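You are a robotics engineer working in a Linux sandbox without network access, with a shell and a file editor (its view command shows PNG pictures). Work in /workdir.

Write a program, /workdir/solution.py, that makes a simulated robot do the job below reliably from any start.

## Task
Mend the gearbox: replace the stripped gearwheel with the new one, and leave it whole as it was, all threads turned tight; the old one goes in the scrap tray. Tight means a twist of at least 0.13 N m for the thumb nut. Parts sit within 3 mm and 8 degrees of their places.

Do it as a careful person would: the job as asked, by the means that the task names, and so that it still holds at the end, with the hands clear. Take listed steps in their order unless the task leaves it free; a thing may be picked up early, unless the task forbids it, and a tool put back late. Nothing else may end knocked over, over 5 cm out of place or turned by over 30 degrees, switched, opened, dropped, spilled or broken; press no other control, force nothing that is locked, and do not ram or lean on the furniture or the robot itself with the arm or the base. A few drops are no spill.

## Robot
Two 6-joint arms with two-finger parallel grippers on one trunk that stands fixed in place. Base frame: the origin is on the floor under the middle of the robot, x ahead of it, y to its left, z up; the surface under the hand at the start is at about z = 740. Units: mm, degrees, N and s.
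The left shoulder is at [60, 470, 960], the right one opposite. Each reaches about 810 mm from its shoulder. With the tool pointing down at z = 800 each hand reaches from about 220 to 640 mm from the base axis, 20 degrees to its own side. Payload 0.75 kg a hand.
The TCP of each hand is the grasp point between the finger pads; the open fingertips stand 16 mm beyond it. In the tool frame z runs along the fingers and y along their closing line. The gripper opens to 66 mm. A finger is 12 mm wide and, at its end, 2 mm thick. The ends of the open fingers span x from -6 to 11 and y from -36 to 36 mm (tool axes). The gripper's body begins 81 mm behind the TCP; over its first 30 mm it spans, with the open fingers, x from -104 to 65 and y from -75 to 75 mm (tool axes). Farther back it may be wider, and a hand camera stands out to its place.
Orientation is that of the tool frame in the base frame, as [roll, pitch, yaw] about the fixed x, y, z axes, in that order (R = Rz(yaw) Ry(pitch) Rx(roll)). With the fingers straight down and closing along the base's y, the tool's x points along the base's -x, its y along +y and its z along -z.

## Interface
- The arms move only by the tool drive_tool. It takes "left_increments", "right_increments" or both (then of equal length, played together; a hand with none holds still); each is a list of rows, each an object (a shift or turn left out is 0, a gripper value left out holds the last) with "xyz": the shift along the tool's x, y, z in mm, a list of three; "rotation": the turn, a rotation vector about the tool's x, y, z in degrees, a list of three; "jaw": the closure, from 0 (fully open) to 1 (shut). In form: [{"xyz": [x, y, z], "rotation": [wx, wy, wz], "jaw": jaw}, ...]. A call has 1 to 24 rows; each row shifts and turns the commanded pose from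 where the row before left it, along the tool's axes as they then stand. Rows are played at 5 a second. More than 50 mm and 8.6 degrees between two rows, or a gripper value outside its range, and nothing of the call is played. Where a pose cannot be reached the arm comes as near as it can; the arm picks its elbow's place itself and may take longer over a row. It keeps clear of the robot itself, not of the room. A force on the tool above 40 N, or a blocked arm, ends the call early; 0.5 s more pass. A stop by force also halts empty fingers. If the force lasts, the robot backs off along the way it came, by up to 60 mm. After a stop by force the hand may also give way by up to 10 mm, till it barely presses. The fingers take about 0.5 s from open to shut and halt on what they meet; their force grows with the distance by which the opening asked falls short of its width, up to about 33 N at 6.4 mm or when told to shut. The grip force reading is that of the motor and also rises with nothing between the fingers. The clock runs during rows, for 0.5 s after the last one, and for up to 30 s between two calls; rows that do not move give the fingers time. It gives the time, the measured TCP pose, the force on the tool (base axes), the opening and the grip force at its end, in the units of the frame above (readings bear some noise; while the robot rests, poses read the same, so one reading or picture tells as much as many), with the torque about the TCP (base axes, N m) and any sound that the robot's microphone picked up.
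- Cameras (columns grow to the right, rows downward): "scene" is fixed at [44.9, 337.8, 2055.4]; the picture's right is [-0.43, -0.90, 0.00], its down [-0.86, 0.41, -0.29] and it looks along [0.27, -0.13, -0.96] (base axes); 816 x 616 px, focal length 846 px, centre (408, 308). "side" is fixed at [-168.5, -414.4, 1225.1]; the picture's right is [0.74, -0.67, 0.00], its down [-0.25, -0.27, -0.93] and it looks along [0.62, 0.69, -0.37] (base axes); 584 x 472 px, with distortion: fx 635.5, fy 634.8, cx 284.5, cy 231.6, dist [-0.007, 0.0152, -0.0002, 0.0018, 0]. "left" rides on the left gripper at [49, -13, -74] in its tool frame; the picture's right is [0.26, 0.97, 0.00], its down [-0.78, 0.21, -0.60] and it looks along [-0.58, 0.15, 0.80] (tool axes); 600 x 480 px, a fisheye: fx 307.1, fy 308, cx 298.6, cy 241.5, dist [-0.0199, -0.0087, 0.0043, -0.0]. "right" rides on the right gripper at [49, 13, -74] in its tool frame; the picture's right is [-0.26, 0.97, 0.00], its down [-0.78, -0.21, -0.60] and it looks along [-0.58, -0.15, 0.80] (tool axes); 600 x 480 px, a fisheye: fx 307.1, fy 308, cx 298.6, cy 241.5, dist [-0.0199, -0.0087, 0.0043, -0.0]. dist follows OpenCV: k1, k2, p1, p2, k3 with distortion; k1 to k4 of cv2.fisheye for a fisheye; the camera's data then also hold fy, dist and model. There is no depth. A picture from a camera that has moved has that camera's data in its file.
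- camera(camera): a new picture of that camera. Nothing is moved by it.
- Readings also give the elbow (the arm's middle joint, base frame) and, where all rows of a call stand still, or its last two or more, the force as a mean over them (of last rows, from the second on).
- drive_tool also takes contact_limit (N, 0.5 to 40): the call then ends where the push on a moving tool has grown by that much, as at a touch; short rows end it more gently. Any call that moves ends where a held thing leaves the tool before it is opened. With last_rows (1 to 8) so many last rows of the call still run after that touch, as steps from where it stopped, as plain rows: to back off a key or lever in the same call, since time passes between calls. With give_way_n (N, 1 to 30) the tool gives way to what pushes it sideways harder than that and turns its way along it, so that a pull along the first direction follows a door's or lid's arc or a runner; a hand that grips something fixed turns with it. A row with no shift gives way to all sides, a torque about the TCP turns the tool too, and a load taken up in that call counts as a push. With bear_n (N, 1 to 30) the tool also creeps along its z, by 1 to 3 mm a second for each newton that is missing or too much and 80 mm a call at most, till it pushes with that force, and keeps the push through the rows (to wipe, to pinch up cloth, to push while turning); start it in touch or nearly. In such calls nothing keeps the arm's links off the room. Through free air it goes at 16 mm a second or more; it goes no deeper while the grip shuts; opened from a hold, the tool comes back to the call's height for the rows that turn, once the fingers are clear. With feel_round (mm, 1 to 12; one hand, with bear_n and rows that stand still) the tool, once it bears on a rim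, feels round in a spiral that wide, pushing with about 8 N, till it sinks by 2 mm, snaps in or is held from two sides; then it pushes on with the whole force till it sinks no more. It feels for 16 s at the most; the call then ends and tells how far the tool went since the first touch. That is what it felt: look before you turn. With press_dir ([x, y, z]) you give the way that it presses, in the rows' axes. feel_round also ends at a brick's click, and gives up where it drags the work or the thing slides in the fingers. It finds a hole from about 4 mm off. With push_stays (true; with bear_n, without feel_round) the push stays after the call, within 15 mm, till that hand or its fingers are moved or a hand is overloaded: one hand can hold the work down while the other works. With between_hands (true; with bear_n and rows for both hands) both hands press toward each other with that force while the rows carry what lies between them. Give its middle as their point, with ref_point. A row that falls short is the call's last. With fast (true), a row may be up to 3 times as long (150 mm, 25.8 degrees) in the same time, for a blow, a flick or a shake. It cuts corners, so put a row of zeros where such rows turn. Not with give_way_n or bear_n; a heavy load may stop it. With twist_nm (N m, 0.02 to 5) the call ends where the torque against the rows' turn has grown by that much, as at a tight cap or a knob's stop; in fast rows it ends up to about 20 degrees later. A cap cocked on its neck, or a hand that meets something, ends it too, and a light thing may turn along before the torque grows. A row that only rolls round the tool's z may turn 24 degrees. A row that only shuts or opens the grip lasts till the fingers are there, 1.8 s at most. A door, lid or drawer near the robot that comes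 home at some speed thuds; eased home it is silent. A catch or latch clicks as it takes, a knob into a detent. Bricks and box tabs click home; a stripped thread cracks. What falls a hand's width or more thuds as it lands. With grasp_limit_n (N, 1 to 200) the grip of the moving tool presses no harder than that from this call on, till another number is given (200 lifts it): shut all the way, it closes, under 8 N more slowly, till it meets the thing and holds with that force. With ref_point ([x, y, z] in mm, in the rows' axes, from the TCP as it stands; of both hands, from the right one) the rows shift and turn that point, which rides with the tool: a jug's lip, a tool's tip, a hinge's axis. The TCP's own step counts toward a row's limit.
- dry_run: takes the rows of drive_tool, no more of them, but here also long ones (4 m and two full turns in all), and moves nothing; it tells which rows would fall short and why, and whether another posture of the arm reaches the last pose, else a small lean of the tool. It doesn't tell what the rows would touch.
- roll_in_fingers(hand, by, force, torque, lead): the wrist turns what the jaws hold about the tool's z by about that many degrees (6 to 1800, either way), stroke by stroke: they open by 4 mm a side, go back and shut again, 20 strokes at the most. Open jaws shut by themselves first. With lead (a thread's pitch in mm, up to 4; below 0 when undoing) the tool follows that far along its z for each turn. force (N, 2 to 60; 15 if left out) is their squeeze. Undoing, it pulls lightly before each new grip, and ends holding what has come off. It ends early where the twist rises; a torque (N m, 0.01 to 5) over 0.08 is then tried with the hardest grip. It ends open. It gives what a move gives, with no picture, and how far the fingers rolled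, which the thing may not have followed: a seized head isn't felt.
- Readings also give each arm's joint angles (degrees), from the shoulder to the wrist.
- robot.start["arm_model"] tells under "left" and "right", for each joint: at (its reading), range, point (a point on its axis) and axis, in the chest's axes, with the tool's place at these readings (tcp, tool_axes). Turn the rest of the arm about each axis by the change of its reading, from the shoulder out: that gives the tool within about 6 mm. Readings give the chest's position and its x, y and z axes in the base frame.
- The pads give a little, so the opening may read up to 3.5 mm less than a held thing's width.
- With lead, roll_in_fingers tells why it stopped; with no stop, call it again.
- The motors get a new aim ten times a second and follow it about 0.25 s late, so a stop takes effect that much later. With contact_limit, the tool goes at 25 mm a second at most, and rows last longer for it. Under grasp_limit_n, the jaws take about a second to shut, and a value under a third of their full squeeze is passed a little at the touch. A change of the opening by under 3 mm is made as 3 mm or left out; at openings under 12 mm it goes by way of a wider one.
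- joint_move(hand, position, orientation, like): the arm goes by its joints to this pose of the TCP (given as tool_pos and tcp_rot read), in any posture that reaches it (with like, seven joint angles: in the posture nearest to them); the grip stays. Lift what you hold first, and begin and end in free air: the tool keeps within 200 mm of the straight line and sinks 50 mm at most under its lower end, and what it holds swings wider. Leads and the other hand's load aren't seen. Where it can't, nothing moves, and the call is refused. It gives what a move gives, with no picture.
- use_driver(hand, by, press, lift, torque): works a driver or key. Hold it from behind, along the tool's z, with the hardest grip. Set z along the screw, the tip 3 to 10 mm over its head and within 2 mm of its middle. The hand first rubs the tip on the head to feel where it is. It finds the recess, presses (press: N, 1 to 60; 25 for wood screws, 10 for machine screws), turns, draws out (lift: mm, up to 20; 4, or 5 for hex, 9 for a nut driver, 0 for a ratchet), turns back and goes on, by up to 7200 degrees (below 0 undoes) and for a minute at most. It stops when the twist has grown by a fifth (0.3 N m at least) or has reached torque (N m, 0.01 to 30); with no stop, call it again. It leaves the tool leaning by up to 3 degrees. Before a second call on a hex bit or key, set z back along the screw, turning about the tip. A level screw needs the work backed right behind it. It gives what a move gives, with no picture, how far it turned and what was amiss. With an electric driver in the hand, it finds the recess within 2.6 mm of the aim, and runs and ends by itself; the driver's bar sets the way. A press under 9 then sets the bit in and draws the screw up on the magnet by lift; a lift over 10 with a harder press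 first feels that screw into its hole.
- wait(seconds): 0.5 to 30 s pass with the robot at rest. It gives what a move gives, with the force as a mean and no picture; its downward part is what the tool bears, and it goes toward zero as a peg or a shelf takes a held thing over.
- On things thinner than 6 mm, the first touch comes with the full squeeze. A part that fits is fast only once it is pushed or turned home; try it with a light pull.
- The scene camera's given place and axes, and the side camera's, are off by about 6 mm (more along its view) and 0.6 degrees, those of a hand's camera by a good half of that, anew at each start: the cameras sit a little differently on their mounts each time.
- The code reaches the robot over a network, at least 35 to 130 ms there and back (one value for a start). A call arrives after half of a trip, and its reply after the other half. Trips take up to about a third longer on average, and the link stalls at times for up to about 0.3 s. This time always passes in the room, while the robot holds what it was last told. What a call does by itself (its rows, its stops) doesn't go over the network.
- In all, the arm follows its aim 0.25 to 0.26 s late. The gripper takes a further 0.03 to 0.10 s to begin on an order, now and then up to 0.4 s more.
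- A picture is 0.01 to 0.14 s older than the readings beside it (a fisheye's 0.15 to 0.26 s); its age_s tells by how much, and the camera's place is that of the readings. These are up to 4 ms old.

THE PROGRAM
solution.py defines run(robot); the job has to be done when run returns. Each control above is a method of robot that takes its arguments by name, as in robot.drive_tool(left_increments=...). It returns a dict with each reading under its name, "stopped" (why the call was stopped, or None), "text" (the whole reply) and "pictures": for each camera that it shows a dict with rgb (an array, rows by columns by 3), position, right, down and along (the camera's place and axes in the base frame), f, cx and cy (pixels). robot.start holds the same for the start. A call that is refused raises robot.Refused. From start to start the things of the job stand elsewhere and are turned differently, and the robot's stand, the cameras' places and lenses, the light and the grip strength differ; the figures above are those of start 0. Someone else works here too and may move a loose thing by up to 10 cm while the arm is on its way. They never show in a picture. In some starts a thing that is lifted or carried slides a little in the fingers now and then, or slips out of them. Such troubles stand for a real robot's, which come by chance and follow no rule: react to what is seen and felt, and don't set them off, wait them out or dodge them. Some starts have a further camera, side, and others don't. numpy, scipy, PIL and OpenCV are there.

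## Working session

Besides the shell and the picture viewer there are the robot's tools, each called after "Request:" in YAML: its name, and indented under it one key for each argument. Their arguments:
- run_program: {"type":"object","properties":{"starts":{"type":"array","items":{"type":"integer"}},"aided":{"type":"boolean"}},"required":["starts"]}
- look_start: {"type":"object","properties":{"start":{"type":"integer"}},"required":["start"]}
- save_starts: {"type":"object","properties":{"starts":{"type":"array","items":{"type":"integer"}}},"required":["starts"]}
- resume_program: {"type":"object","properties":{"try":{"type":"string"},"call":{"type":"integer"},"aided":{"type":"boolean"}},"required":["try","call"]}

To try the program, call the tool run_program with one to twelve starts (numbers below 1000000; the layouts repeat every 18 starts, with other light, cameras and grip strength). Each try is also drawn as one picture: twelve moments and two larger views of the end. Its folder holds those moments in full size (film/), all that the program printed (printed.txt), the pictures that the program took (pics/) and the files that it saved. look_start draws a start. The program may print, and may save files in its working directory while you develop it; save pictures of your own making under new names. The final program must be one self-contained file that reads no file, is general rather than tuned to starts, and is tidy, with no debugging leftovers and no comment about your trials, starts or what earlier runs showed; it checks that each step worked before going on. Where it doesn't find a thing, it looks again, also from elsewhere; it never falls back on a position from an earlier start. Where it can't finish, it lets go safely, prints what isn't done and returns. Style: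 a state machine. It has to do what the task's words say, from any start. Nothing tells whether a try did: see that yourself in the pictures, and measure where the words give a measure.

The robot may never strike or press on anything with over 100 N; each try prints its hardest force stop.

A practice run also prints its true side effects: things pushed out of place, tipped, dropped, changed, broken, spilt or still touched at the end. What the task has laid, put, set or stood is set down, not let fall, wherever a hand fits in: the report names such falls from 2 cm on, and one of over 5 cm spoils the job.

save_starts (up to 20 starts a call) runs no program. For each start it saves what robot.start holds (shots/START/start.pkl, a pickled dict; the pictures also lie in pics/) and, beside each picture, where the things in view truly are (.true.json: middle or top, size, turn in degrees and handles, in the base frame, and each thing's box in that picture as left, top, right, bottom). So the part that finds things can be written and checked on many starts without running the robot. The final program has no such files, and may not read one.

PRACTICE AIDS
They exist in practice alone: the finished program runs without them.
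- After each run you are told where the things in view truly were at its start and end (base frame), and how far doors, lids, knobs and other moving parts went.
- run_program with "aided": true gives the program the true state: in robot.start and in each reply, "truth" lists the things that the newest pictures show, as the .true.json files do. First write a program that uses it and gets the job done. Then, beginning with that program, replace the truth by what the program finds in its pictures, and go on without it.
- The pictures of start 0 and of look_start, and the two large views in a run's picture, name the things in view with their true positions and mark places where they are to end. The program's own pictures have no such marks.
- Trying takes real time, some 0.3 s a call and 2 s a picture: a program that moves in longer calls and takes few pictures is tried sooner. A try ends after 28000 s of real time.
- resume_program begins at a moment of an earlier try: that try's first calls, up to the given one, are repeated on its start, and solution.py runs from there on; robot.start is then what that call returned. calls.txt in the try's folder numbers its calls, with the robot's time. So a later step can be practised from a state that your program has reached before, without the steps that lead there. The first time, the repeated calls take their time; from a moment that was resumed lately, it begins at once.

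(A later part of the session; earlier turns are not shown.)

```bash
cd /workdir/dev; cat p7_job.py
```

```text
from p6_hand import *
from collections import Counter
from contextlib import suppress
from enum import Enum, auto
# ------------------------------------------------------------------ the cell: what is where, and handling it

TRAVEL_HEIGHT = BOARD_TOP + 150
SIDE_LIMIT = 505.0  # the hands go no farther to the side than about their own shoulders
FRONT_LIMIT = 560.0
BODY_LIMIT = 252.0  # at the height of the table, the robot keeps its grippers ahead of this x
TURNING_LINE = 400.0  # at this y a hand has room to lean both ways
EASY_REACH, LEANING_REACH = 548.0, 635.0
# How far a thing may lie from where it is expected: x, y, z in mm and the turns about them in degrees.
FIRST_SIGHT = (10, 10, 8, 4, 4, 5)
SEEN_BEFORE = (3, 3, 2, 1, 1, 2)
LYING = (5, 5, 4, 1.2, 1.2, 5)
SLANTING = (5, 5, 5, 6, 6, 5)
IN_FINGERS = (3, 0.7, 3, 2, 2.5, 2)
GOOD_FIT = 0.55
HARDEST_GRIP = 200
OUT_OF_REACH = 600  # the cost of a grasp that is not even tried
TRAY_SOLIDS = [Solid(0, 0, 0, 22, (50, 50))]
TRAY_FLOOR = 4.0


@dataclass(eq=False)
class Part:
    """A part of the gearbox. It is mounted, in a hand, or lies loose at `pose`."""
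    name: str
    shape: list
    underside: list
    boss: object
    look: Look
    width: float
    pinch_height: float
    squeeze: float
    x: float = 0.0
    seat: float = 0.0
    guide_top: float = 0.0
    mounted: bool = True
    rise: float = 0.0
    turns_left: float = 0.0
    pose: object = None
    in_hand: object = None
    parking: object = None
    put_away: bool = False
    fallen: bool = False

    @property
    def solids(self):
        return self.shape + self.underside if self.fallen else self.shape

    @property
    def thread(self):
        return THREAD_LENGTH if self.look is NUT_LOOK else 0.0

    def slipped_on(self):
        """Notes that it has been slid onto its pins, as far as it goes without turning."""
        self.mounted, self.rise, self.turns_left = True, self.thread, self.thread / THREAD_PITCH

    @property
    def round(self):
        return np.isscalar(self.look.half)

    @property
    def in_place(self):
        return self.mounted and self.rise < self.thread + 3

    @property
    def capsized(self):
        """Whether it is held so aslant that the hand needs room to lean, if it is to right it."""
        return self.in_hand is not None and lean_of(self.in_hand) > 35

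    @property
    def radius(self):
        return float(np.max(self.look.half))

    def grip_point(self, place):
        """Where the pads are to take it: a little below the middle of its rim, whichever way up it lies."""
        middle = (self.shape[0].z0 + self.shape[0].z1) / 2
        return apply(place, (0, 0, middle)) - (0, 0, middle - self.pinch_height)


def nut(name, x):
    return Part(name, nut_solids(), NUT_UNDERSIDE, NUT_COLLAR, NUT_LOOK, 25.5, 7.0, 15, x, NUT_SEAT, STUD_TOP)


def gear(name, look, mounted):
    shape = gear_solids()
    return Part(name, shape, GEAR_UNDERSIDE, shape[1], look, 48.5, 4.5, 25, PIN_X, GEAR_SEAT, PIN_TOP, mounted)


class Cell:
    """The robot's knowledge of the workplace, and its ways of looking at things and moving them."""

    def __init__(self, robot):
        self.robot = robot
        self.left, self.right = Arm(robot, "left"), Arm(robot, "right")
        self.nuts = [nut("left thumb nut", -STUD_X), nut("right thumb nut", STUD_X)]
        self.bar = Part("bearing bar", bar_solids(), BAR_UNDERSIDE, None, BAR_LOOK, 21.3, 4.5, 30, 0.0, BAR_SEAT, STUD_TOP)
        self.old_gear = gear("stripped gearwheel", OLD_GEAR_LOOK, True)
        self.new_gear = gear("new gearwheel", NEW_GEAR_LOOK, False)
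        self.parts = self.nuts + [self.bar, self.old_gear, self.new_gear]
        self.table = FreeSpace((400, self.left.shoulder[1] - 30))
        self.board = self.box = self.tray = None
        self.errand = None  # an arm, and the part that it is to fetch for the other one
        self.failed_grasps = []

    def other(self, arm):
        return self.right if arm is self.left else self.left

    # ---- what stands where

    def gearbox(self, without=None):
        on = [part for part in self.parts if part.mounted and part is not without]
        return gearbox_solids(self.old_gear in on or self.new_gear in on, self.bar in on,
                              {part.x: part.rise for part in self.nuts if part in on})

    def seat_of(self, part):
        return self.box @ shift(part.x, 0, part.seat)

    def place_of(self, part):
        return raised(self.seat_of(part), part.rise) if part.mounted else part.pose

    def loose(self):
        return [part for part in self.parts if not part.mounted and part.in_hand is None and part.pose is not None]

    def too_far(self, arm, part):
        """Whether a loose part lies so far from an arm that the other one had better fetch it."""
        return arm.reach(part.pose[:3, 3]) > max(LEANING_REACH - 15, self.other(arm).reach(part.pose[:3, 3]) + 20)

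    def awkwardness(self, arm, pose, opening, part, tray=True):
        """A cost for a pose at which the hand takes or leaves a part: stretch, lean, twist and crowding."""
        points = apply(pose, hand_points(opening))
        tall = [(self.gearbox(without=part), self.box)] + [(TRAY_SOLIDS, self.tray)] * tray
        low = [(other.solids[:1], other.pose) for other in self.loose() if other is not part]
        across = self.board[:3, 1] * np.sign(self.board[0, 1])
        beyond_board = ((points - self.board[:3, 3]) @ across).max() - BOARD_LOOK.half[1]
        bearing, reach = arm.bearing(pose[:3, 3]), arm.reach(pose[:3, 3])
        twisted = abs(wrap(yaw_of(pose) - bearing))
        outward, sideways, _ = np.degrees(np.arcsin(np.clip(rot_z(-bearing) @ pose[:3, 2], -1, 1)))
        strain = 1.5 * max(0.0, arm.span(pose) - EASY_SPAN) + 30 * max(0.0, outward - np.clip((reach - 260) / 6, 5, 31)) \
            + 0.6 * lean_of(pose) + 0.03 * twisted + 400 * (twisted + 1.2 * abs(sideways) > 165)
        crowding = (30 if lean_of(pose) > 32 else 3) * max(0.0, 10 - clearance(points, tall)) \
            + 3 * max(0.0, 10 - clearance(points, low)) + 0.3 * max(0.0, beyond_board - 25)
        trespass = max(0.0, np.abs(points[:, 1]).max() - max(SIDE_LIMIT + 110, abs(pose[1, 3]) + 12)) \
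            + 5 * max(0.0, BODY_LIMIT - apply(pose, (0, 0, -80))[0])
        return strain + crowding + 20 * trespass

    def yaws_for(self, arm, part, place):
        if not part.round:
            return heading(place[:3, 0]) + np.array([0, 180])
        if 20 < tilt_of(place) < 160:
            return heading(place[:3, 2]) + np.array([0, 180])
        return arm.bearing(place[:3, 3]) + np.arange(-150, 151, 15)

    def choose_grasp(self, arm, part, place):
        """The cost, yaw and lean of the best grasp of a part at a place."""
        point, stances = part.grip_point(place), FLAT if part is self.old_gear or self.errand else ON_TABLE
        loose_bar = not (part.round or part.mounted)
        may_lean_far = (loose_bar or self.floor_at(point) == TABLE_TOP) and arm.reach(point) < 520
        choices = []
        for lean in LEANS + STEEP_LEANS * bool(may_lean_far):
            if choices and min(choices)[0] < 0.6 * abs(lean):
                break
            for yaw in self.yaws_for(arm, part, place):
                pose = grasp_pose(point, yaw, lean)
                slope = np.degrees(abs(pose[:3, 1] @ place[:3, 2]))
                cost = self.awkwardness(arm, pose, part.width + 16, part) + 4 * max(0.0, slope - 2) \
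                    + min(ways_down(inv(pose) @ place, stances))[0] \
                    + 30 * sum(norm(gap(pose, other)) < 20 for other in self.failed_grasps)
                if loose_bar:
                    room = clearance(apply(pose, hand_points(part.width + 16)), [(self.gearbox(), self.box)])
                    cost += self.awkwardness(arm, self.seat_of(part) @ inv(place) @ pose, part.width + 10, part) \
                        + 10 * max(0.0, 9 - room)
                choices.append((cost, yaw, lean))
        return min(choices)

    def choose_parking(self, part):
        """A free place on the table for a part. The small parts leave room for the bar."""
        grid, room = self.table.grid, self.table.radii() - part.radius
        taken = [(other, other.pose[:3, 3]) for other in self.loose()]
        if self.bar not in self.loose() and self.bar.parking is not None and not part.capsized:
            taken.append((self.bar, self.bar.parking))
        for other, point in taken:
            if other is not part:
                room = np.minimum(room, np.linalg.norm((grid - point)[..., :2], axis=2) - other.radius - part.radius)
        distance = np.linalg.norm((grid - self.box[:3, 3])[..., :2], axis=2)
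        reach = np.linalg.norm((grid - self.left.shoulder)[..., :2], axis=2)
        merit = np.minimum(room, 32) - 0.03 * np.abs(distance - 260) - 0.1 * np.abs(reach - np.clip(reach, 280, 480))
        if part.capsized:
            merit += 0.2 * np.minimum(room, 80) - 0.3 * np.abs(grid[..., 1] - TURNING_LINE) - 0.1 * np.abs(reach - 370)
        allowed = (grid[..., 0] > BODY_LIMIT + 15) & (grid[..., 1] < SIDE_LIMIT)
        best = np.unravel_index(np.where(allowed, merit, -np.inf).argmax(), merit.shape)
        note("parking", part.name, grid[best], room[best])
        part.parking = grid[best]
        return room[best]

    def meeting_place(self, part):
        """The free place on the board that both arms reach best."""
        def cost(point):
            room = min(clearance(point[None], bodies) - part.radius, point[0] - BODY_LIMIT)
            return max(self.left.reach(point), self.right.reach(point)) + 3 * max(0.0, 35 - room) + 1000 * (room < 8)

        bodies = [(self.gearbox(), self.box), (TRAY_SOLIDS, self.tray)] + [(o.solids, o.pose) for o in self.loose()]
        xs, ys = (np.linspace(-half, half, 21) for half in np.array(BOARD_LOOK.half) - part.radius - 15)
        return min(apply(self.board, [(x, y, 0) for x in xs for y in ys]), key=cost)

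    def survey_table(self, arm):
        self.travel(arm, frame(pointing_down(0), (350, arm.shoulder[1] - 20, 1040)))
        picture = arm.picture()
        self.table.update(picture, self.load_of(arm))
        snap("parking", picture, arm, bare=self.table.bare.copy(), grid=self.table.grid)

    # ---- moving

    def travel(self, arm, goal, opening=None):
        """Goes to a pose by way of a height at which the hand and its load clear everything."""
        def overhead(pose):
            x, y, z = pose[:3, 3]
            return frame(pose[:3, :3], (x, np.clip(y, -SIDE_LIMIT, SIDE_LIMIT), max(z, TRAVEL_HEIGHT)))

        if norm(gap(arm.pose, goal)[:2]) > 40 or norm(gap(arm.pose, goal)[3:]) > 30:
            if norm(gap(arm.pose, overhead(arm.pose))) > 12:
                arm.move(overhead(arm.pose))
            if norm(gap(goal, overhead(goal))) > 12:
                arm.move(overhead(goal), opening=opening)
        arm.move(goal, opening=opening)

    def rest(self, arm):
        home = frame(pointing_down(0), (290, arm.shoulder[1], 990))
        if norm(gap(arm.pose, home)[:3]) > 30:
            self.travel(arm, home)

    def make_way(self, arm):
        self.rest(self.other(arm))

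    # ---- looking

    def scene_pictures(self):
        for camera in ("scene", "side"):
            if camera in self.robot.start["pictures"]:
                yield Picture(self.robot.camera(camera=camera)["pictures"][camera])

    def pictures_around(self, arm, point, distance):
        """Pictures of a place from above it and then from all around."""
        for x, y in ((0, 0), (0, 100), (0, -100), (-90, 0), (80, 0)):
            aim = np.clip(np.asarray(point) + (x, y, 0), (0, -SIDE_LIMIT, 0), (FRONT_LIMIT, SIDE_LIMIT, np.inf))
            self.travel(arm, view_pose(arm, aim, distance), opening=None if arm.load else FULL_OPENING)
            yield arm.picture()

    def load_of(self, arm):
        return [(arm.load.solids, arm.pose @ arm.load.in_hand)] if arm.load else []

    def accept_gearbox(self, arm, seen):
        """The gearbox stands level on the board, so what it seems to lack of that is the arm's own error."""
        before = arm.pose
        arm.correct(levelled(seen, BOARD_TOP) @ inv(seen) @ before)
        old = self.box  # dev
        self.box = levelled(arm.pose @ inv(before) @ seen, BOARD_TOP)
        note("      fix", gap(before, arm.pose)[2:5], "box", gap(old, self.box)[[0, 1, 5]], "tool", apply(inv(self.box), arm.pose[:3, 3]))

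    def fix(self, arm):
        """Takes a close look at the gearbox, and returns the picture."""
        picture, solids, others = arm.picture(), self.gearbox(), self.load_of(arm)
        seen, score = locate(picture, solids, self.box, SEEN_BEFORE, others, 10)
        if score < GOOD_FIT + 0.15:
            note("   weak", score)
            wider = locate(picture, solids, self.box, FIRST_SIGHT, others, 50, (-4, 0, 4), (-4, 0, 4))
            if wider[1] > score + 0.05:
                seen, score = wider
        snap("fix", picture, arm, G=self.box, M=seen, S=solids, others=others)
        note("   score", score)
        if score < GOOD_FIT:
            raise Trouble("the gearbox is not where it was")
        self.accept_gearbox(arm, seen)
        picture.pose = arm.pose @ arm.mount
        return picture

    def learn_roll(self, arm):
        """Measures the offset of the wrist's roll: with it wrong, the gearbox seems to shift as the hand passes over."""
        centre, views = apply(self.box, (0, 0, 60)), []
        for side in (-60, 60):
            self.travel(arm, view_pose(arm, centre + rot_z(arm.bearing(centre)) @ (0, side, 0), 130))
            self.fix(arm)
            views.append((arm.joints, inv(arm.pose) @ self.box))
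        tools = [arm.forward(joints + arm.offsets)[0] for joints, _ in views]
        boxes = [levelled(tool @ seen) for tool, (_, seen) in zip(tools, views)]
        way = gap(*tools)[:2]
        seen_way = gap(*[box @ inv(seen) for box, (_, seen) in zip(boxes, views)])[:2] - gap(*boxes)[:2]
        error = wrap(heading(seen_way) - heading(way))
        note("   roll", error, norm(seen_way) - norm(way), gap(*boxes))
        if abs(error) > 14 or abs(norm(seen_way) - norm(way)) > 5 or abs(gap(*boxes)[5]) > 1.5:
            raise Trouble("the gearbox has moved between two looks")
        arm.offsets[5] += error * arm.clockwise
        arm.roll_known, self.box = True, levelled(arm.pose @ views[1][1], BOARD_TOP)

    def gearbox_guesses(self, picture):
        """Ever more poses at which to search: the last one, those of the blue bar, then all around."""
        yield [self.box]
        if self.bar.mounted:
            for _, pose in find_shapes(picture, GEARBOX_LOOK, self.box[:3, 3], 150, BOARD_TOP, 0.6)[:2]:
                yield [turned_like(pose, self.box)]
        yield [shift(x, y) @ self.box @ frame(rot_z(yaw))
               for x in range(-100, 101, 50) for y in range(-100, 101, 50) for yaw in range(-40, 41, 8)]

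    def find_gearbox(self, arm, doubtful=None):
< truncated lines 308-439 >
...ote("   STUDY failed", point)
        return False

    def look_closer(self, arm, part):
        if part.mounted:
            self.fix(arm)
            return
        picture = arm.picture()
        seen, score = locate(picture, part.solids, part.pose, SLANTING if part.fallen else LYING, (),
                             45 if part.fallen else 20, (0,), (-3, 0, 3))
        snap("closer", picture, arm, G=part.pose, M=seen, S=part.solids)
        note("   closer", score, gap(part.pose, seen))
        if score < GOOD_FIT - 0.1:
            raise Trouble(f"the {part.name} is not where it was")
        part.pose = seen

    def check_hold(self, arm, picture=None):
        """Sees how the load sits in the fingers. Tells whether it is held square and deep enough to be fitted."""
        part = arm.load
        if arm.opening < part.width - 5:
            raise Trouble(f"the {part.name} has slipped out")
        picture, guess = picture or arm.picture(), arm.pose @ part.in_hand
        seen, score = locate(picture, part.solids, guess, IN_FINGERS, (), 14, (0,), (-4, 0, 4))
        snap("held", picture, arm, G=guess, M=seen, S=part.solids)
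        note("   held", score, "chg", gap(part.in_hand, inv(arm.pose) @ seen), "at", (inv(arm.pose) @ seen)[:3, 3], arm.opening)
        if score < GOOD_FIT - 0.1:
            return False
        part.in_hand = inv(arm.pose) @ seen
        off = apply(part.in_hand, (0, 0, part.pinch_height)) - PINCH
        return lean_of(part.in_hand) < 12 and abs(off[0]) < 7 and -3 < off[2] < 6

    def height_on_gearbox(self, picture, part, spread=3.0):
        """How far above its seat a part is seen, and how well it is seen."""
        body = [(self.gearbox(without=part), self.box)]
        seat = self.seat_of(part)
        seen, score = best_fit(refine(picture, part.solids, raised(seat, part.rise + dz), raised(seat, part.rise),
                                      (0.3, 0.3, spread, 0.5, 0.5, 0.3), body, (4, 3, 2, 2))
                               for dz in spread * np.arange(-1, 1.1, 0.5))
        note("   height", part.name, seen[2, 3] - seat[2, 3], score)
        return seen[2, 3] - seat[2, 3], score

    # ---- taking and leaving

    def close_on(self, arm, part, yaw, lean, squeeze, off_centre=0.0):
        """Comes down on a part in steps, each with a fresh look, and shuts the fingers on it."""
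        def grasp():
            place = self.place_of(part) @ shift(off_centre)
            along = yaw if part.round else yaw + wrap(heading(place[:3, 0]) - yaw, 180)
            return grasp_pose(part.grip_point(place), along, lean)

        for height in (55, 18):
            self.travel(arm, raised(grasp(), height), opening=min(FULL_OPENING, part.width + 18))
            self.look_closer(arm, part)
        self.failed_grasps.append(grasp())
        arm.move(grasp(), step=8)
        arm.settle(grasp(), loose=1.5)
        note("   grasp", part.name, yaw, lean, gap(grasp(), arm.pose))
        arm.shut(squeeze)
        if abs(arm.opening - part.width) > 4:
            raise Trouble(f"the fingers have missed the {part.name}")
        self.failed_grasps.clear()

    def lift(self, arm, part):
        """Draws a gripped part straight up, off its pins if it is on any, and sees that it alone has come along."""
        start, from_pins = arm.pose, part.mounted
        height = 12 + from_pins * (part.guide_top - part.seat - part.rise)
        part.pose = self.place_of(part)
        arm.load, part.in_hand, part.mounted, part.put_away = part, inv(start) @ part.pose, False, False
        part.in_hand[1, 3] -= apply(part.in_hand, (0, 0, part.pinch_height))[1]  # the fingers centre what they shut on
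        arm.move(raised(start, height), step=4, learn=False)
        picture = arm.picture()
        if from_pins:
            body, score = best_fit(locate(picture, self.gearbox(), guess, SEEN_BEFORE, self.load_of(arm), 10)
                                   for guess in (self.box, arm.pose @ inv(start) @ self.box))
            risen = gap(self.box @ shift(part.x), body @ shift(part.x))[2]
            note("   LIFTED", part.name, gap(start, arm.pose)[2], score, risen)
            if gap(start, arm.pose)[2] - risen * (score > GOOD_FIT) < 0.35 * height:
                arm.move(start, step=4, learn=False)
                part.mounted = True
                self.let_go(arm, part)
                raise Trouble(f"the {part.name} sticks to the gearbox")
        self.check_hold(arm, picture)
        arm.move(raised(start, height + 15))

    def pick_up(self, arm, part):
        if arm.load is part:
            return
        if part.mounted:
            self.find_gearbox(arm)
        elif not self.find_part(arm, part) or self.too_far(arm, part):
            self.errand = self.other(arm), part
            raise Trouble(f"the {arm.side} arm does not find the {part.name} within its reach")
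        elif not part.round and abs(part.pose[2, 1]) > 0.6:
            self.tip_over(arm, part)
            raise Trouble(f"the {part.name} stood on a narrow side")
        self.take(arm, part)

    def tip_over(self, arm, part):
        """Takes the bar by the edge that points up, tilts it past its balance and draws the fingers out."""
        def tipped(pose, angle):
            R = turn(angle * part.pose[:3, 0])
            return raised(frame(R, foot - R @ foot) @ pose, 6)

        def cost(yaw, lean, angle):
            pose = grasp_pose(edge.grip_point(part.pose), yaw, lean)
            return self.awkwardness(arm, pose, 28, part) + self.awkwardness(arm, tipped(pose, angle), 24, part)

        edge = replace(part, width=10.0, pinch_height=8.0)
        foot = part.grip_point(part.pose) - (0, 0, part.width / 2)
        yaw, lean, angle = min(itertools.product(self.yaws_for(arm, part, part.pose), LEANS, (-38, 38)),
                               key=lambda choice: cost(*choice))
        note("   TIP", yaw, lean, angle, cost(yaw, lean, angle), foot)
        self.close_on(arm, edge, yaw, lean, part.squeeze)
        end = tipped(arm.pose, angle)
        arm.move(end, step=4, learn=False)
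        arm.open(24)
        arm.move(end @ shift(z=-35), step=8)

    def take(self, arm, part):
        """Grips a part and lifts it. A bar that lies close to the gearbox may be taken nearer one of its ends."""
        place = self.place_of(part)
        hemmed_in = not (part.round or part.mounted) and clearance(place[None, :3, 3], [(self.gearbox(), self.box)]) < 70
        choices = [(*self.choose_grasp(arm, part, place @ shift(x)), x) for x in (0,) + (-52, -28, 28, 52) * bool(hemmed_in)]
        cost, yaw, lean, off_centre = min(choices, key=lambda choice: choice[0] + 0.2 * abs(choice[3]))
        note("   grasp cost", cost, off_centre, [round(c[0]) for c in choices])
        if cost > OUT_OF_REACH:
            raise Trouble(f"the hand cannot get at the {part.name}")
        self.close_on(arm, part, yaw, lean, part.squeeze, off_centre)
        self.lift(arm, part)

    def let_go(self, arm, part, spare=12):
        start = arm.pose
        arm.load = part.in_hand = None
        arm.relax()
        arm.open(part.width + spare)
        arm.move(raised(start, 35), step=12)

    def set_down(self, arm, part, point, stances):
        """Lowers the load till it stands at a point, in the best stance that the hand can give it, and lets go."""
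        def pose_for(yaw, tilt):
            tool = carried_level(part.in_hand, point, yaw)
            R = turn(-tilt * tool[:3, 1]) @ (tool @ part.in_hand)[:3, :3]
            return standing(part.shape + part.underside, R, point) @ inv(part.in_hand)

        outside = norm((point - self.tray[:3, 3])[:2]) > 30
        spare = 12 if outside else 8
        # A part is stood on its edge from the side, since only from there can the hand lean far enough both ways.
        choices = [(cost, arm.bearing(point) + twisted, tilt) for cost, tilt in ways_down(part.in_hand, stances)
                   for twisted in range(-90, 91, 15) if abs(tilt) != 90 or abs(twisted) > 70]
        _, yaw, tilt = min((cost + self.awkwardness(arm, pose_for(yaw, tilt), part.width + spare, part, outside), yaw, tilt)
                           for cost, yaw, tilt in choices)
        self.travel(arm, raised(pose_for(yaw, tilt), 35))
        self.check_hold(arm)
        goal = pose_for(yaw, tilt)
        arm.move(raised(goal, 9), step=10)
        arm.settle(moved(goal, np.r_[8 * arm.drift(point), 0, 0, 0]), loose=4, tries=2)
        arm.dip(5 - gap(arm.pose, goal)[2])
        note("   set down", part.name, yaw, tilt, _, gap(goal, arm.pose))
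        if gap(goal, arm.pose)[2] > 5:
            self.table.bar(point)
            raise Trouble(f"the {part.name} has not come down to the surface")
        part.pose, part.fallen = arm.pose @ part.in_hand, part.fallen or abs(tilt) > 45
        if abs(tilt) <= 45:
            part.pose = levelled(part.pose, point[2])
        self.let_go(arm, part, spare)

    def free_place(self, arm, part):
        """A place on the table for the load, after a look from beside it to see that it is still free."""
        self.choose_parking(part)
        for _ in range(3):
            planned = part.parking
            self.travel(arm, frame(pointing_down(0), (planned[0], planned[1] - 60 - part.radius, TRAVEL_HEIGHT)))
            picture = arm.picture()
            self.table.update(picture, self.load_of(arm))
            snap("parking", picture, arm, bare=self.table.bare.copy(), grid=self.table.grid)
            if self.choose_parking(part) < 8:
                self.survey_table(arm)
                self.choose_parking(part)
            elif norm(part.parking - planned) < 40:
                break
        if self.choose_parking(part) < 2:
            raise Trouble(f"there is no free place for the {part.name}")
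        return part.parking

    def park(self, arm, part):
        """Puts a part on the table, upright. One that has fallen on its back is turned over a quarter at a time."""
        for _ in range(4):
            self.pick_up(arm, part)
            point, capsized = self.free_place(arm, part), part.capsized
            self.set_down(arm, part, point, ON_TABLE)
            if not capsized:
                return
            if 45 < tilt_of(part.pose) < 135:
                self.take(arm, part)
                self.set_down(arm, part, point, ON_TABLE)
        raise Trouble(f"the {part.name} cannot be turned upright")

    def slide_gearbox(self, target):
        """Takes the gearbox by its bar and shifts it with most of its weight borne, lest the board come along."""
        def bearing_weight(pose):
            return arm.posture(raised(pose @ hold, 8 * (arm.reach(pose[:3, 3]) / 470) ** 2))

        arm, bar = self.left, self.bar
        self.find_gearbox(arm)
        farther = max(self.box, target, key=lambda pose: arm.reach(pose[:3, 3]))
        here, self.box = self.box, farther
        _, yaw, lean = self.choose_grasp(arm, bar, self.place_of(bar))
        self.box = here
        self.close_on(arm, bar, yaw + heading(here[:3, 0]) - heading(farther[:3, 0]), lean, HARDEST_GRIP)
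        hold = inv(self.box) @ arm.pose
        try:
            start = bearing_weight(self.box)
            arm.go(start, step=3, learn=False)
            note("   slid", gap(self.box @ hold, arm.pose))
            arm.go(bearing_weight(target), step=6, learn=False, start=start)
            note("   slid", gap(target @ hold, arm.pose))
            arm.move(raised(target @ hold, -1), step=3, learn=False)
        finally:
            self.box = levelled(arm.pose @ inv(hold), BOARD_TOP)
        self.let_go(arm, bar, 20)
        self.find_gearbox(arm)

    def mount(self, arm, part):
        """Finds the tips of the pins with the part in the hand, slides it down on them and lets go."""
        tip = apply(self.box, (part.x, 0, part.guide_top))
        seat = self.seat_of(part)
        choices = []
        for yaw in self.yaws_for(arm, part, seat):
            pose = carried_level(part.in_hand, seat[:3, 3], yaw)
            reversed_ends = not part.round and (pose @ part.in_hand)[:3, 0] @ seat[:3, 0] < 0
            choices.append((self.awkwardness(arm, pose, part.width + 10, part) + 40 * reversed_ends, yaw))
        yaw = min(choices)[1]

        def holding(height, aside=(0, 0, 0)):
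            point = apply(self.box, (part.x, 0, height)) + aside
            if part.round:
                return carried_level(part.in_hand, point, yaw)
            poses = [frame(self.box[:3, :3] @ rot_z(end), point) @ inv(part.in_hand) for end in (0, 180)]
            return min(poses, key=lambda pose: abs(wrap(yaw_of(pose) - yaw)))

        def above_tip():
            """The height of the part's highest hole over the tips."""
            holes = [(0, 0, 0)] if part.round else [(-STUD_X, 0, 0), (STUD_X, 0, 0)]
            P = apply(inv(self.box) @ arm.pose @ part.in_hand, holes)  # dev
            note("      holes", P.ravel())
            return apply(inv(self.box) @ arm.pose @ part.in_hand, holes)[:, 2].max() - part.guide_top

        beside = pointing_down(yaw) @ (0, 24, 0) * (not part.round)
        self.travel(arm, holding(STUD_TOP + 30, beside))
        self.check_hold(arm, self.fix(arm))
        for attempt in range(10):
            arm.move(holding(part.guide_top + 5, beside))
            if not self.check_hold(arm, self.fix(arm)):
                raise Trouble(f"the {part.name} sits askew in the fingers")
            search = rot_z(137.5 * attempt) @ (0.35 * np.sqrt(max(0, attempt - 2)), 0, 0)
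            drift = arm.drift(tip)
            arm.move(holding(part.guide_top, 4 * drift + search), step=10)
            arm.settle(holding(part.guide_top, 3.5 * drift + search), 0.7, 8, drift, 3 if part.round else 0.3)
            b = above_tip(), gap(holding(part.guide_top, 3.5 * drift + search), arm.pose)  # dev
            arm.dip(above_tip() + 5)
            self.check_hold(arm)
            note("PROBE", attempt, b, above_tip())
            if above_tip() < -2.4:
                break
            arm.move(holding(part.guide_top + 5), step=5, learn=False)
        else:
            raise Trouble(f"the {part.name} does not find its place")
        arm.move(holding(part.seat + part.thread - 2), step=3, learn=False)
        self.check_hold(arm)
        note("   seated", above_tip() + part.guide_top - part.seat - part.thread)
        if above_tip() + part.guide_top > part.seat + part.thread + 4:
            raise Trouble(f"the {part.name} sticks above its seat")
        part.pose = arm.pose @ part.in_hand
        part.slipped_on()
        self.let_go(arm, part, 10)
        self.look_on_pins(self.fix(arm), part)
        if not part.in_place:
            raise Trouble(f"the {part.name} does not sit in its place")

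    def look_on_pins(self, picture, part):
        part.slipped_on()
        height, score = self.height_on_gearbox(picture, part)
        part.mounted = score > GOOD_FIT - 0.15
        part.rise = part.rise if height < part.thread + 3 else height
```

```bash
cd /workdir/dev; sed -n 300,442p p7_job.py
```

```text
        yield [self.box]
        if self.bar.mounted:
            for _, pose in find_shapes(picture, GEARBOX_LOOK, self.box[:3, 3], 150, BOARD_TOP, 0.6)[:2]:
                yield [turned_like(pose, self.box)]
        yield [shift(x, y) @ self.box @ frame(rot_z(yaw))
               for x in range(-100, 101, 50) for y in range(-100, 101, 50) for yaw in range(-40, 41, 8)]

    def find_gearbox(self, arm, doubtful=None):
        """Finds the gearbox from above, and returns the picture. A `doubtful` part may or may not be on its pins."""
        self.make_way(arm)
        solids = self.gearbox()
        for picture in self.pictures_around(arm, apply(self.box, (doubtful.x if doubtful else 0, 0, 60)), 130):
            others = self.load_of(arm)
            if doubtful:
                others.append((doubtful.solids, raised(self.seat_of(doubtful), doubtful.thread)))
            for guesses in self.gearbox_guesses(picture):
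                if len(guesses) > 1:
                    slid = sorted((slide(picture, solids, guess, 45, others) for guess in guesses), key=lambda s: -s[0])
                    guesses = [levelled(pose, BOARD_TOP) for _, pose in slid[:5]]
                seen, score = best_fit(locate(picture, solids, guess, FIRST_SIGHT, others, 50, (-4, 0, 4), (-8, 0, 8))
                                       for guess in guesses)
                snap("findbox", picture, arm, G=self.box, M=seen, S=solids, others=others)
                note("   find box", score)
                if score > GOOD_FIT + 0.1:
                    self.accept_gearbox(arm, seen)
                    if not arm.roll_known:
                        self.learn_roll(arm)
                        return self.find_gearbox(arm, doubtful)
                    picture.pose = arm.pose @ arm.mount
                    return picture
        raise Trouble("the gearbox cannot be found")

    def floor_at(self, point):
        on_board = (np.abs(apply(inv(self.board), point)[:2]) < BOARD_LOOK.half).all()
        return BOARD_TOP if on_board else TABLE_TOP

    def is_twin(self, picture, part, pose):
        """Whether what a picture shows at this pose is the part's twin, whose place is known."""
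        eye = picture.pose[:3, 3]
        sight = unit(part.grip_point(pose) - eye)
        return any(norm(np.cross(other.grip_point(self.place_of(other)) - eye, sight)) < 16 for other in self.parts
                   if other is not part and other.width == part.width and other.in_hand is None)

    def is_hidden(self, picture, point):
        """Whether the gearbox stands between the camera and a point."""
        eye, point = apply(inv(self.box), [picture.pose[:3, 3], point])
        return any(solid.hides(eye, point[None])[0] for solid in self.gearbox())

    def may_lie(self, picture, part, pose):
        """Whether a part could rest at this pose: within reach, on the gearbox or on the floor beside it."""
        middle = apply(pose, (0, 0, 7))
        on_gearbox = (np.abs(apply(inv(self.box), middle)[:2]) < (75, 33)).all()
        height = middle[2] - self.floor_at(middle) - PLATE_TOP * on_gearbox
        return -8 < height < part.radius + 12 + 45 * on_gearbox and not self.is_twin(picture, part, pose) \
            and min(self.left.reach(middle), self.right.reach(middle)) < LEANING_REACH + 50 and middle[0] < FRONT_LIMIT + 50

    def spot(self, picture, part, centre, radius):
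        """The pose of a loose part that a hand's picture shows within `radius` of a point, or None."""
        seen = (self.spot_fallen if part.fallen else self.spot_upright)(picture, part, centre, radius)
        return None if seen is None else turned_like(seen, part.pose)

    def spot_upright(self, picture, part, centre, radius):
        found = [pose for look in part.look.variants()
                 for _, pose in find_shapes(picture, look, centre, radius, self.floor_at(centre), 0.6)[:6]
                 if not self.is_hidden(picture, part.grip_point(pose))]
        for pose in sorted(found, key=lambda pose: norm(pose[:3, 3] - centre)):
            seen, score = locate(picture, part.solids, pose, (5, 5, 8, 1.2, 1.2, 5), (), 8, (0,), (-9, 0, 9))
            if score < GOOD_FIT + 0.2:
                slants = [seen @ frame(turn(rot_z(way) @ (12, 0, 0)), (0, 0, dz))
                          for way in range(0, 360, 60) for dz in (0, 5)]
                slanted = best_fit(refine(picture, part.solids, start, start, SLANTING) for start in slants)
                note("   slanted", score, slanted[1], tilt_of(slanted[0]))
                if slanted[1] > score + 0.1:
                    seen, score = slanted
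            snap("spot", picture, None, G=pose, M=seen, S=part.solids)
            note("   spot", part.name, score, gap(part.pose, seen))
            if score > GOOD_FIT + 0.08 and not self.is_twin(picture, part, seen):
                return seen
        return None

    def spot_fallen(self, picture, part, centre, radius):
        places, floors = [], self.floor_at(centre) + np.array((0, PLATE_TOP, BAR_SEAT))
        for pose in fallen_places(picture, part.look, centre, radius, floors):
            u = picture.project(pose[:3, 3])
            if self.may_lie(picture, part, pose) and all(norm(u - picture.project(other[:3, 3])) > 15 for other in places):
                places.append(pose)
        fits = [fit for place in places[:4] for fit in any_way_up(picture, part.solids, part.boss, place)]
        if not part.round:
            fits += [fit for place in places[:4] for fit in on_narrow_side(picture, part.solids, place, floors[0])]
        fits = [(pose, merit) for pose, merit in fits
                if norm((pose[:3, 3] - centre)[:2]) < radius + 20 and self.may_lie(picture, part, pose)
                and any(stands_out(picture, look, part.shape[0], pose) > 0.7 for look in part.look.variants())]
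        note("   fallen", part.name, [(round(s, 2), M[:3, 3].round(), round(tilt_of(M))) for M, s in sorted(fits, key=lambda f: -f[1])[:3]])
        seen, merit = best_fit(fits + [(part.pose, 0.0)])
        snap("fallen", picture, None, G=frame(p=centre), M=seen, S=part.solids, name=part.name, T=TRUTH(), radius=radius, box=self.box, board=self.board)
        return seen if merit > GOOD_FIT + (0.25 if part.round and 45 < tilt_of(seen) < 135 else 0.1) else None

    def notice_neighbours(self, picture, part):
        for other in self.loose():
            if other is not part and other is not self.old_gear and norm(gap(part.pose, other.pose)[:2]) < 250:
                seen = self.spot(picture, other, other.pose[:3, 3], 120)
                other.pose = other.pose if seen is None else seen

    def find_part(self, arm, part):
        """Looks for a loose part near its last place, then all over the arm's side and any way up. True if found."""
        self.make_way(arm)
        last = part.pose
        elsewhere = [np.array((400, share * arm.shoulder[1], TABLE_TOP)) for share in (1.1, 0.6, 0.1)]
        for centre in [last[:3, 3]] + sorted(elsewhere, key=lambda point: norm(point - last[:3, 3])):
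            for picture in self.pictures_around(arm, centre, 165):
                seen = self.spot(picture, part, centre, 220)
                if seen is not None:
                    part.pose = seen
                    self.notice_neighbours(picture, part)
                    if not part.fallen or self.too_far(arm, part) or self.study(arm, part):
                        return True
            part.fallen = True
        part.pose = last
        return False

    def study(self, arm, part):
        """Looks at a fallen part from close by, from one side after another. True once two looks agree on how it lies."""
        def view(yaw, lean):
            return raised(grasp_pose(point + 20 * pointing_down(yaw)[:, 0], yaw, lean), 60)

        point, tried = part.grip_point(part.pose), []
        for _ in range(4):
            tried.append(yaw_of(arm.pose))
            _, yaw, lean = min((self.awkwardness(arm, view(yaw, lean), FULL_OPENING, part)
                                + 40 * sum(abs(wrap(yaw - other)) < 45 for other in tried), yaw, lean)
                               for yaw in arm.bearing(point) + np.arange(-120, 121, 30) for lean in LEANS[::2])
            self.travel(arm, view(yaw, lean), FULL_OPENING)
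            before, seen = part.pose, self.spot(arm.picture(), part, point, 40)
            if seen is not None:
                part.pose = seen
                if abs(wrap(tilt_of(inv(before) @ seen), 360 if part.round else 180)) < 15:
                    part.fallen = tilt_of(seen) > 10
                    part.pose = levelled(seen) if part.round and not part.fallen else seen
                    return True
        note("   STUDY failed", point)
        return False

    def look_closer(self, arm, part):
```

```bash
cd /workdir/dev; cat p8_states.py
```

```text
from p7_job import *
# ------------------------------------------------------------------ the job

STROKE = 330.0
STROKE_RISE = THREAD_PITCH * STROKE / 360
SEATED, TIGHT_ENOUGH, TIGHT = 0.07, 0.17, 0.21  # N m
TRIES = 10


class State(Enum):
    GET_READY = "getting ready"
    SURVEY = "finding the gearbox, the new gearwheel and the scrap tray"
    DRAW_NEAR = "drawing the gearbox within reach"
    REMOVE_NUTS = "taking the thumb nuts off"
    REMOVE_BAR = "taking the bearing bar off"
    SCRAP_GEAR = "putting the stripped gearwheel in the scrap tray"
    FIT_GEAR = "fitting the new gearwheel"
    FIT_BAR = "fitting the bearing bar"
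    FIT_NUTS = "screwing the thumb nuts tight"
    INSPECT = "checking the mended gearbox"
    PUT_BACK = "putting the gearbox back"
    RECOVER = "getting clear"
    FETCH = "fetching a part with the other arm"
    GIVE_UP = "giving up"
    DONE = "done"


class Job(Cell):
    """The state machine. Each state returns the next one; after a Trouble it is entered again, by way of RECOVER."""

    def __init__(self, robot):
        super().__init__(robot)
        self.state = self.step = State.GET_READY
        self.setbacks = Trouble, robot.Refused, ValueError, cv2.error
        self.troubles = Counter()
        self.home = None
        self.twists = {}

    def run(self):
        while self.state is not State.DONE:
            if self.state not in (State.RECOVER, State.FETCH, State.GIVE_UP):
                self.step = self.state
            self.checkpoint()  # dev
            try:
                self.state = getattr(self, self.state.name.lower())()
            except self.setbacks as trouble:
                print(f"While {self.state.value}: {trouble}.")
                note("TROUBLE", trouble)
                self.troubles[self.step] += 1
                self.step = getattr(trouble, "go_back", None) or self.step
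                self.state = State.RECOVER if max(self.troubles.values()) < TRIES else State.GIVE_UP

    # ---- states

    def get_ready(self):
        for arm in (self.left, self.right):
            arm.sync()
            self.rest(arm)
            arm.calibrate()
        return State.SURVEY

    def survey(self):
        arm = self.left
        for picture in self.overviews():
            self.board = self.best(self.board, picture, BOARD_LOOK, (420, 0), 400, 0.55)
            if self.board is not None:
                centre = self.board[:3, 3]
                self.box = self.best(self.box, picture, GEARBOX_LOOK, centre, 220, 0.8)
                self.tray = self.best(self.tray, picture, TRAY_LOOK, centre, 380, 0.7)
                self.new_gear.pose = self.best(self.new_gear.pose, picture, NEW_GEAR_LOOK, centre, 380, 0.85)
            if all(pose is not None for pose in (self.box, self.tray, self.new_gear.pose)):
                break
        else:
            raise Trouble("not everything is in sight")
        rough = self.box
        picture = self.find_gearbox(arm)
        error = shift(*gap(rough, self.box)[:2])
        if norm(error[:3, 3]) < 40:
            self.board, self.tray, self.new_gear.pose = error @ self.board, error @ self.tray, error @ self.new_gear.pose
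        ring = [(PIN_X + 20 * np.cos(a), y * np.sin(a), 70) for a in np.radians(range(50, 131, 10)) for y in (20, -20)]
        rings = np.array([apply(self.box @ frame(rot_z(end)), ring) for end in (0, 180)])
        ochre = np.nansum(log_colours(picture, picture.project(rings)) @ YELLOW, axis=1)
        note("ochre", ochre)
        self.box = self.home = self.box @ frame(rot_z(180 * np.argmax(ochre)))
        self.survey_table(arm)
        if self.choose_parking(self.bar) < 2:
            raise Trouble("there is no room on the table")
        return State.DRAW_NEAR

    def draw_near(self):
        gear = self.new_gear
        target = self.working_place()
        note("work place", gap(self.box, target)[[0, 1, 5]])
        here, self.box = self.box, target
        cost, _, lean = self.choose_grasp(self.left, gear, gear.pose)
        self.box = here
        in_the_way = self.swept_clearance(target, gear.pose[None, :3, 3]) < gear.radius + 12
        if self.left.load or lean or cost > 20 or in_the_way:
            self.park(self.left, gear)
        if norm(gap(self.box, target)) > 8:
            self.slide_gearbox(target)
            if self.overreach(self.box) > 12:
                raise Trouble("the gearbox is still out of reach")
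        return State.REMOVE_NUTS

    def remove_nuts(self):
        for part in self.nuts:
            if part.mounted:
                self.unscrew(part)
            if not part.put_away:
                self.park(self.left, part)
                part.put_away = True
        return State.REMOVE_BAR

    def remove_bar(self):
        self.park(self.left, self.bar)
        return State.SCRAP_GEAR

    def scrap_gear(self):
        gear, box = self.old_gear, self.box
        arm = next((arm for arm in (self.left, self.right) if arm.load), None) or self.scrap_arm()
        try:
            self.pick_up(arm, gear)
            self.find_tray(arm)
            centre = apply(self.tray, (0, 0, TRAY_FLOOR))
            nearer = np.clip(arm.reach(centre) - 600, 0, 10) * unit((arm.shoulder - centre) * (1, 1, 0))
            self.set_down(arm, gear, centre + nearer, FLAT)
            seen = self.spot(self.find_tray(arm), gear, centre, 60)
        finally:
            if arm is self.right:
                self.box = box  # the two arms disagree by more than the gearbox has moved
        note("   in tray", seen is not None and apply(inv(self.tray), seen[:3, 3]))
        if seen is None or np.abs(apply(inv(self.tray), seen[:3, 3])[:2]).max() > 30:
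            raise Trouble("the stripped gearwheel does not lie in the tray")
        return State.FIT_GEAR

    def fit_gear(self):
        self.fit(self.new_gear)
        return State.FIT_BAR

    def fit_bar(self):
        self.fit(self.bar)
        return State.FIT_NUTS

    def fit_nuts(self):
        for part in reversed(self.nuts):
            if part not in self.twists:
                self.fit(part)
                self.screw_down(part)
                self.twists[part] = self.tighten(part)
        return State.INSPECT

    def inspect(self):
        arm = self.left
        self.find_gearbox(arm)
        for part in self.nuts:
            self.travel(arm, view_pose(arm, self.place_of(part)[:3, 3], 60), opening=FULL_OPENING)
            height, score = self.height_on_gearbox(self.fix(arm), part, 1.5)
            if height > 3 or score < GOOD_FIT - 0.15:
                del self.twists[part]
                raise Trouble(f"the {part.name} is not down on the bar", State.FIT_NUTS)
        return State.PUT_BACK

    def put_back(self):
        for _ in range(3):
            off = gap(self.box, self.home)
            note("   off home", off)
            if norm(off[:2]) < 18 and abs(off[5]) < 10:
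                break
            self.slide_gearbox(self.home)
        else:
            raise Trouble("the gearbox does not go back to its place")
        for arm in (self.left, self.right):
            self.rest(arm)
        twists = " and ".join(f"{self.twists[part]:.2f}" for part in self.nuts)
        print(f"The gearbox is mended, its nuts tightened to {twists} N m; the stripped gearwheel is in the scrap tray.")
        return State.DONE

    def recover(self):
        """Raises the hands, each either open or holding a part, and learns what has become of a lost part."""
        for arm in (self.left, self.right):
            part, start = arm.load, arm.pose
            if part and arm.opening < part.width - 5:
                self.lose(arm)
            if not arm.load:
                arm.relax()
                arm.open(arm.opening + 16)
            if start[2, 3] < TRAVEL_HEIGHT - 12:
                arm.move(raised(start, min(30, TRAVEL_HEIGHT - start[2, 3])), step=5, learn=False)
            if part and not arm.load and norm(gap(part.pose, self.seat_of(part))[:2]) < 30:
                self.look_on_pins(self.find_gearbox(arm, part), part)
        return State.FETCH if self.errand else self.step

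    def fetch(self):
        """Brings a part that has strayed beyond one arm to a place that both of them reach."""
        arm, part = self.errand
        try:
            self.find_gearbox(arm)
            self.pick_up(arm, part)
            self.set_down(arm, part, self.meeting_place(part), FLAT)
        finally:
            self.errand = (arm, part) if arm.load else None
        self.find_gearbox(self.other(arm))
        return self.step

    def give_up(self):
        for arm in (self.left, self.right):
            part = arm.load
            with suppress(*self.setbacks):
                if part and arm.opening > part.width - 5:
                    self.choose_parking(part)
                    self.set_down(arm, part, part.parking if arm is self.left else self.meeting_place(part), FLAT)
            with suppress(*self.setbacks):
                if not arm.load or arm.pose[2, 3] < BOARD_TOP + 45:
                    arm.open(arm.opening + 16)
                self.rest(arm)
        steps = list(State)
        print("Not done:", "; ".join(step.value for step in steps[steps.index(self.step):steps.index(State.RECOVER)]) + ".")
        return State.DONE

    # ---- the survey

    def overviews(self):
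        for arm in (self.left, self.right):
            self.rest(arm)
        yield from self.scene_pictures()
        for arm in (self.left, self.right):
            self.make_way(arm)
            centre = (400, 0) if self.board is None else self.board[:2, 3]
            yield from self.pictures_around(arm, (centre[0], centre[1] + 0.2 * arm.shoulder[1], BOARD_TOP), 260)

    @staticmethod
    def best(known, picture, look, centre, radius, least):
        if known is not None:
            return known
        found = find_shapes(picture, look, np.asarray(centre, float), radius, BOARD_TOP, least)
        note("   survey", look.half, [(round(s, 2), M[:2, 3]) for s, M in found[:2]])
        return found[0][1] if found else None

    def find_tray(self, arm):
        for picture in self.pictures_around(arm, self.tray[:3, 3], 190):
            snap("tray", picture, arm)
            found = self.best(None, picture, TRAY_LOOK, self.tray[:3, 3], 200, 0.6)
            if found is not None:
                self.tray = found
                return picture
        raise Trouble("the scrap tray cannot be found")

    # ---- the place to work at

    def scrap_arm(self):
        """The left arm does all the work, except that the right one serves a tray which is beyond its reach."""
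        left, right = (arm.reach(self.tray[:3, 3]) for arm in (self.left, self.right))
        return self.left if left < max(right, LEANING_REACH + 25) else self.right

    def overreach(self, box):
        """By how much a gearbox at this pose lies too far from the arms that are to work on it."""
        studs = max(self.left.reach(apply(box, (x, 0, 0))) for x in (-STUD_X, STUD_X))
        pin = self.scrap_arm().reach(apply(box, (PIN_X, 0, 0)))
        return max(0.0, studs - EASY_REACH) + 0.5 * max(0.0, pin - LEANING_REACH)

    def swept_clearance(self, target, points):
        foot, way = gearbox_solids(False, False, {})[:1], gap(self.box, target)
        return clearance(points * (1, 1, 0), [(foot, moved(self.box, way * t)) for t in (0.25, 0.5, 0.75, 1)])

    def working_place(self):
        """The nearest pose on the board at which the gearbox is within easy reach."""
        if self.overreach(self.box) < 6:
            return self.box
        corners = [(x, y, 0) for x in (-78, 78) for y in (-36, 36)]
        tray = apply(self.tray, TRAY_SOLIDS[0].rim[::4, :3])
        places = []
        for x, y, yaw in itertools.product(range(-160, 161, 10), range(-160, 161, 10), range(-30, 31, 10)):
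            pose = moved(self.box, np.array((x, y, 0, 0, 0, yaw), float))
            if (np.abs(apply(inv(self.board) @ pose, corners)[:, :2]) < np.array(BOARD_LOOK.half) - 6).all():
                places.append((np.hypot(x, y) + abs(yaw) + 8 * self.overreach(pose), pose))
        places.sort(key=lambda place: place[0])
        return next((pose for _, pose in places if self.swept_clearance(pose, tray) > 10), self.box)

    # ---- fitting parts

    def fit(self, part):
        """Mounts a part. If it is not held square, it is first put down and taken again."""
        arm = self.left
        if arm.load is part:
            self.find_gearbox(arm)
        for _ in range(4):
            if part.in_place:
                return
            self.pick_up(arm, part)
            if self.check_hold(arm) and not part.fallen:
                return self.mount(arm, part)
            self.park(arm, part)
        raise Trouble(f"the {part.name} cannot be taken square")

    def lose(self, arm):
        part = arm.load
        last = arm.pose @ part.in_hand
        part.pose = levelled(last, self.floor_at(last[:3, 3]))
        arm.load = part.in_hand = None
        for other in self.loose():
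            other.fallen |= other.look is part.look  # its twin too, since the one may be taken for the other
        note("   LOST", part.name, last[:3, 3])

    def grip_nut(self, part, twist, squeeze):
        """Grips a nut on its stud, on the wrist's axis and with the wrist turned by `twist` from its middle."""
        arm = self.left

        def grasp():
            top = apply(self.place_of(part), (0, 0, part.pinch_height + PINCH[2]))
            return frame(pointing_down(arm.bearing(top) + twist), top)

        turn_back = wrap(yaw_of(arm.pose) - arm.bearing(arm.pose[:3, 3])) - twist
        if norm(gap(arm.pose, grasp())[:3]) > 8:
            self.find_gearbox(arm)
            self.travel(arm, raised(grasp(), 25), opening=42)
            self.fix(arm)
            arm.move(grasp(), step=8)
        else:
            arm.relax()
            arm.open(42)
            arm.spin(turn_back)
        height, score = self.height_on_gearbox(self.fix(arm), part, 1.5)
        if score < GOOD_FIT - 0.1:
            raise Trouble(f"the {part.name} is not on its stud")
        part.rise = max(0.0, height)
        arm.settle(grasp(), loose=1.3, tries=4)
        arm.shut(squeeze)
        if abs(arm.opening - part.width) > 3:
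            raise Trouble(f"the fingers have missed the {part.name}")

    def unscrew(self, part):
        """Turns a nut till both the count of its turns and its seen height say that it is free, and lifts it."""
        arm = self.left
        for _ in range(12):
            self.grip_nut(part, -STROKE / 2, HARDEST_GRIP if part.rise < 0.5 else part.squeeze)
            arm.spin(-STROKE)
            part.turns_left += STROKE / 360
            free = min(part.rise + STROKE_RISE, part.turns_left * THREAD_PITCH) > THREAD_LENGTH + 0.25
            part.rise = min(THREAD_LENGTH, part.rise + STROKE_RISE)
            note("   undone", part.rise, arm.torque)
            if free:
                return self.lift(arm, part)
        raise Trouble(f"the {part.name} does not come off")

    def turn_until(self, twist, step, farthest):
        """Turns the gripped nut on in steps till it resists with this twist. Gives the greatest twist felt."""
        felt = [0.0]
        while len(felt) * step <= farthest and felt[-1] < twist:
            self.left.spin(step)
            felt.append(self.left.felt_twist())
        note("   felt", step, np.array(felt[1:]), np.array(self.left.roll_samples[1 - len(felt):]).T)
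        return max(felt)

    def screw_down(self, part):
        """Runs a nut down in whole strokes while it cannot yet be seated, then feels its way to the seat."""
        for _ in range(12):
            free_run = part.turns_left > STROKE / 360 + 0.3
            self.grip_nut(part, STROKE / 2, part.squeeze if free_run else HARDEST_GRIP)
            part.turns_left -= STROKE / 360
            if free_run:
                self.left.spin(STROKE, sink=1)
            elif self.turn_until(SEATED, 12, STROKE) >= SEATED:
                return
            part.rise = max(0.0, part.rise - STROKE_RISE)
        raise Trouble(f"the {part.name} does not come down on the bar")

    def tighten(self, part):
        """Tightens a seated nut and gives its twist. The fingers close across the bar, so that it stays between them."""
        arm, greatest = self.left, 0.0
        for stroke in range(5):
            across = heading(self.box[:3, 0]) + 20 - arm.bearing(self.place_of(part)[:3, 3])
            self.grip_nut(part, wrap(across, 180), HARDEST_GRIP)
            if part.rise > 3:
                raise Trouble(f"the {part.name} binds above the bar")
            greatest = max(greatest, self.turn_until(TIGHT, 3, 48))
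            if greatest >= (TIGHT if stroke < 2 else TIGHT_ENOUGH):
                self.let_go(arm, part, 16)
                return greatest
        raise Trouble(f"the {part.name} does not get tight")


def run(robot):
    Job(robot).run()
```

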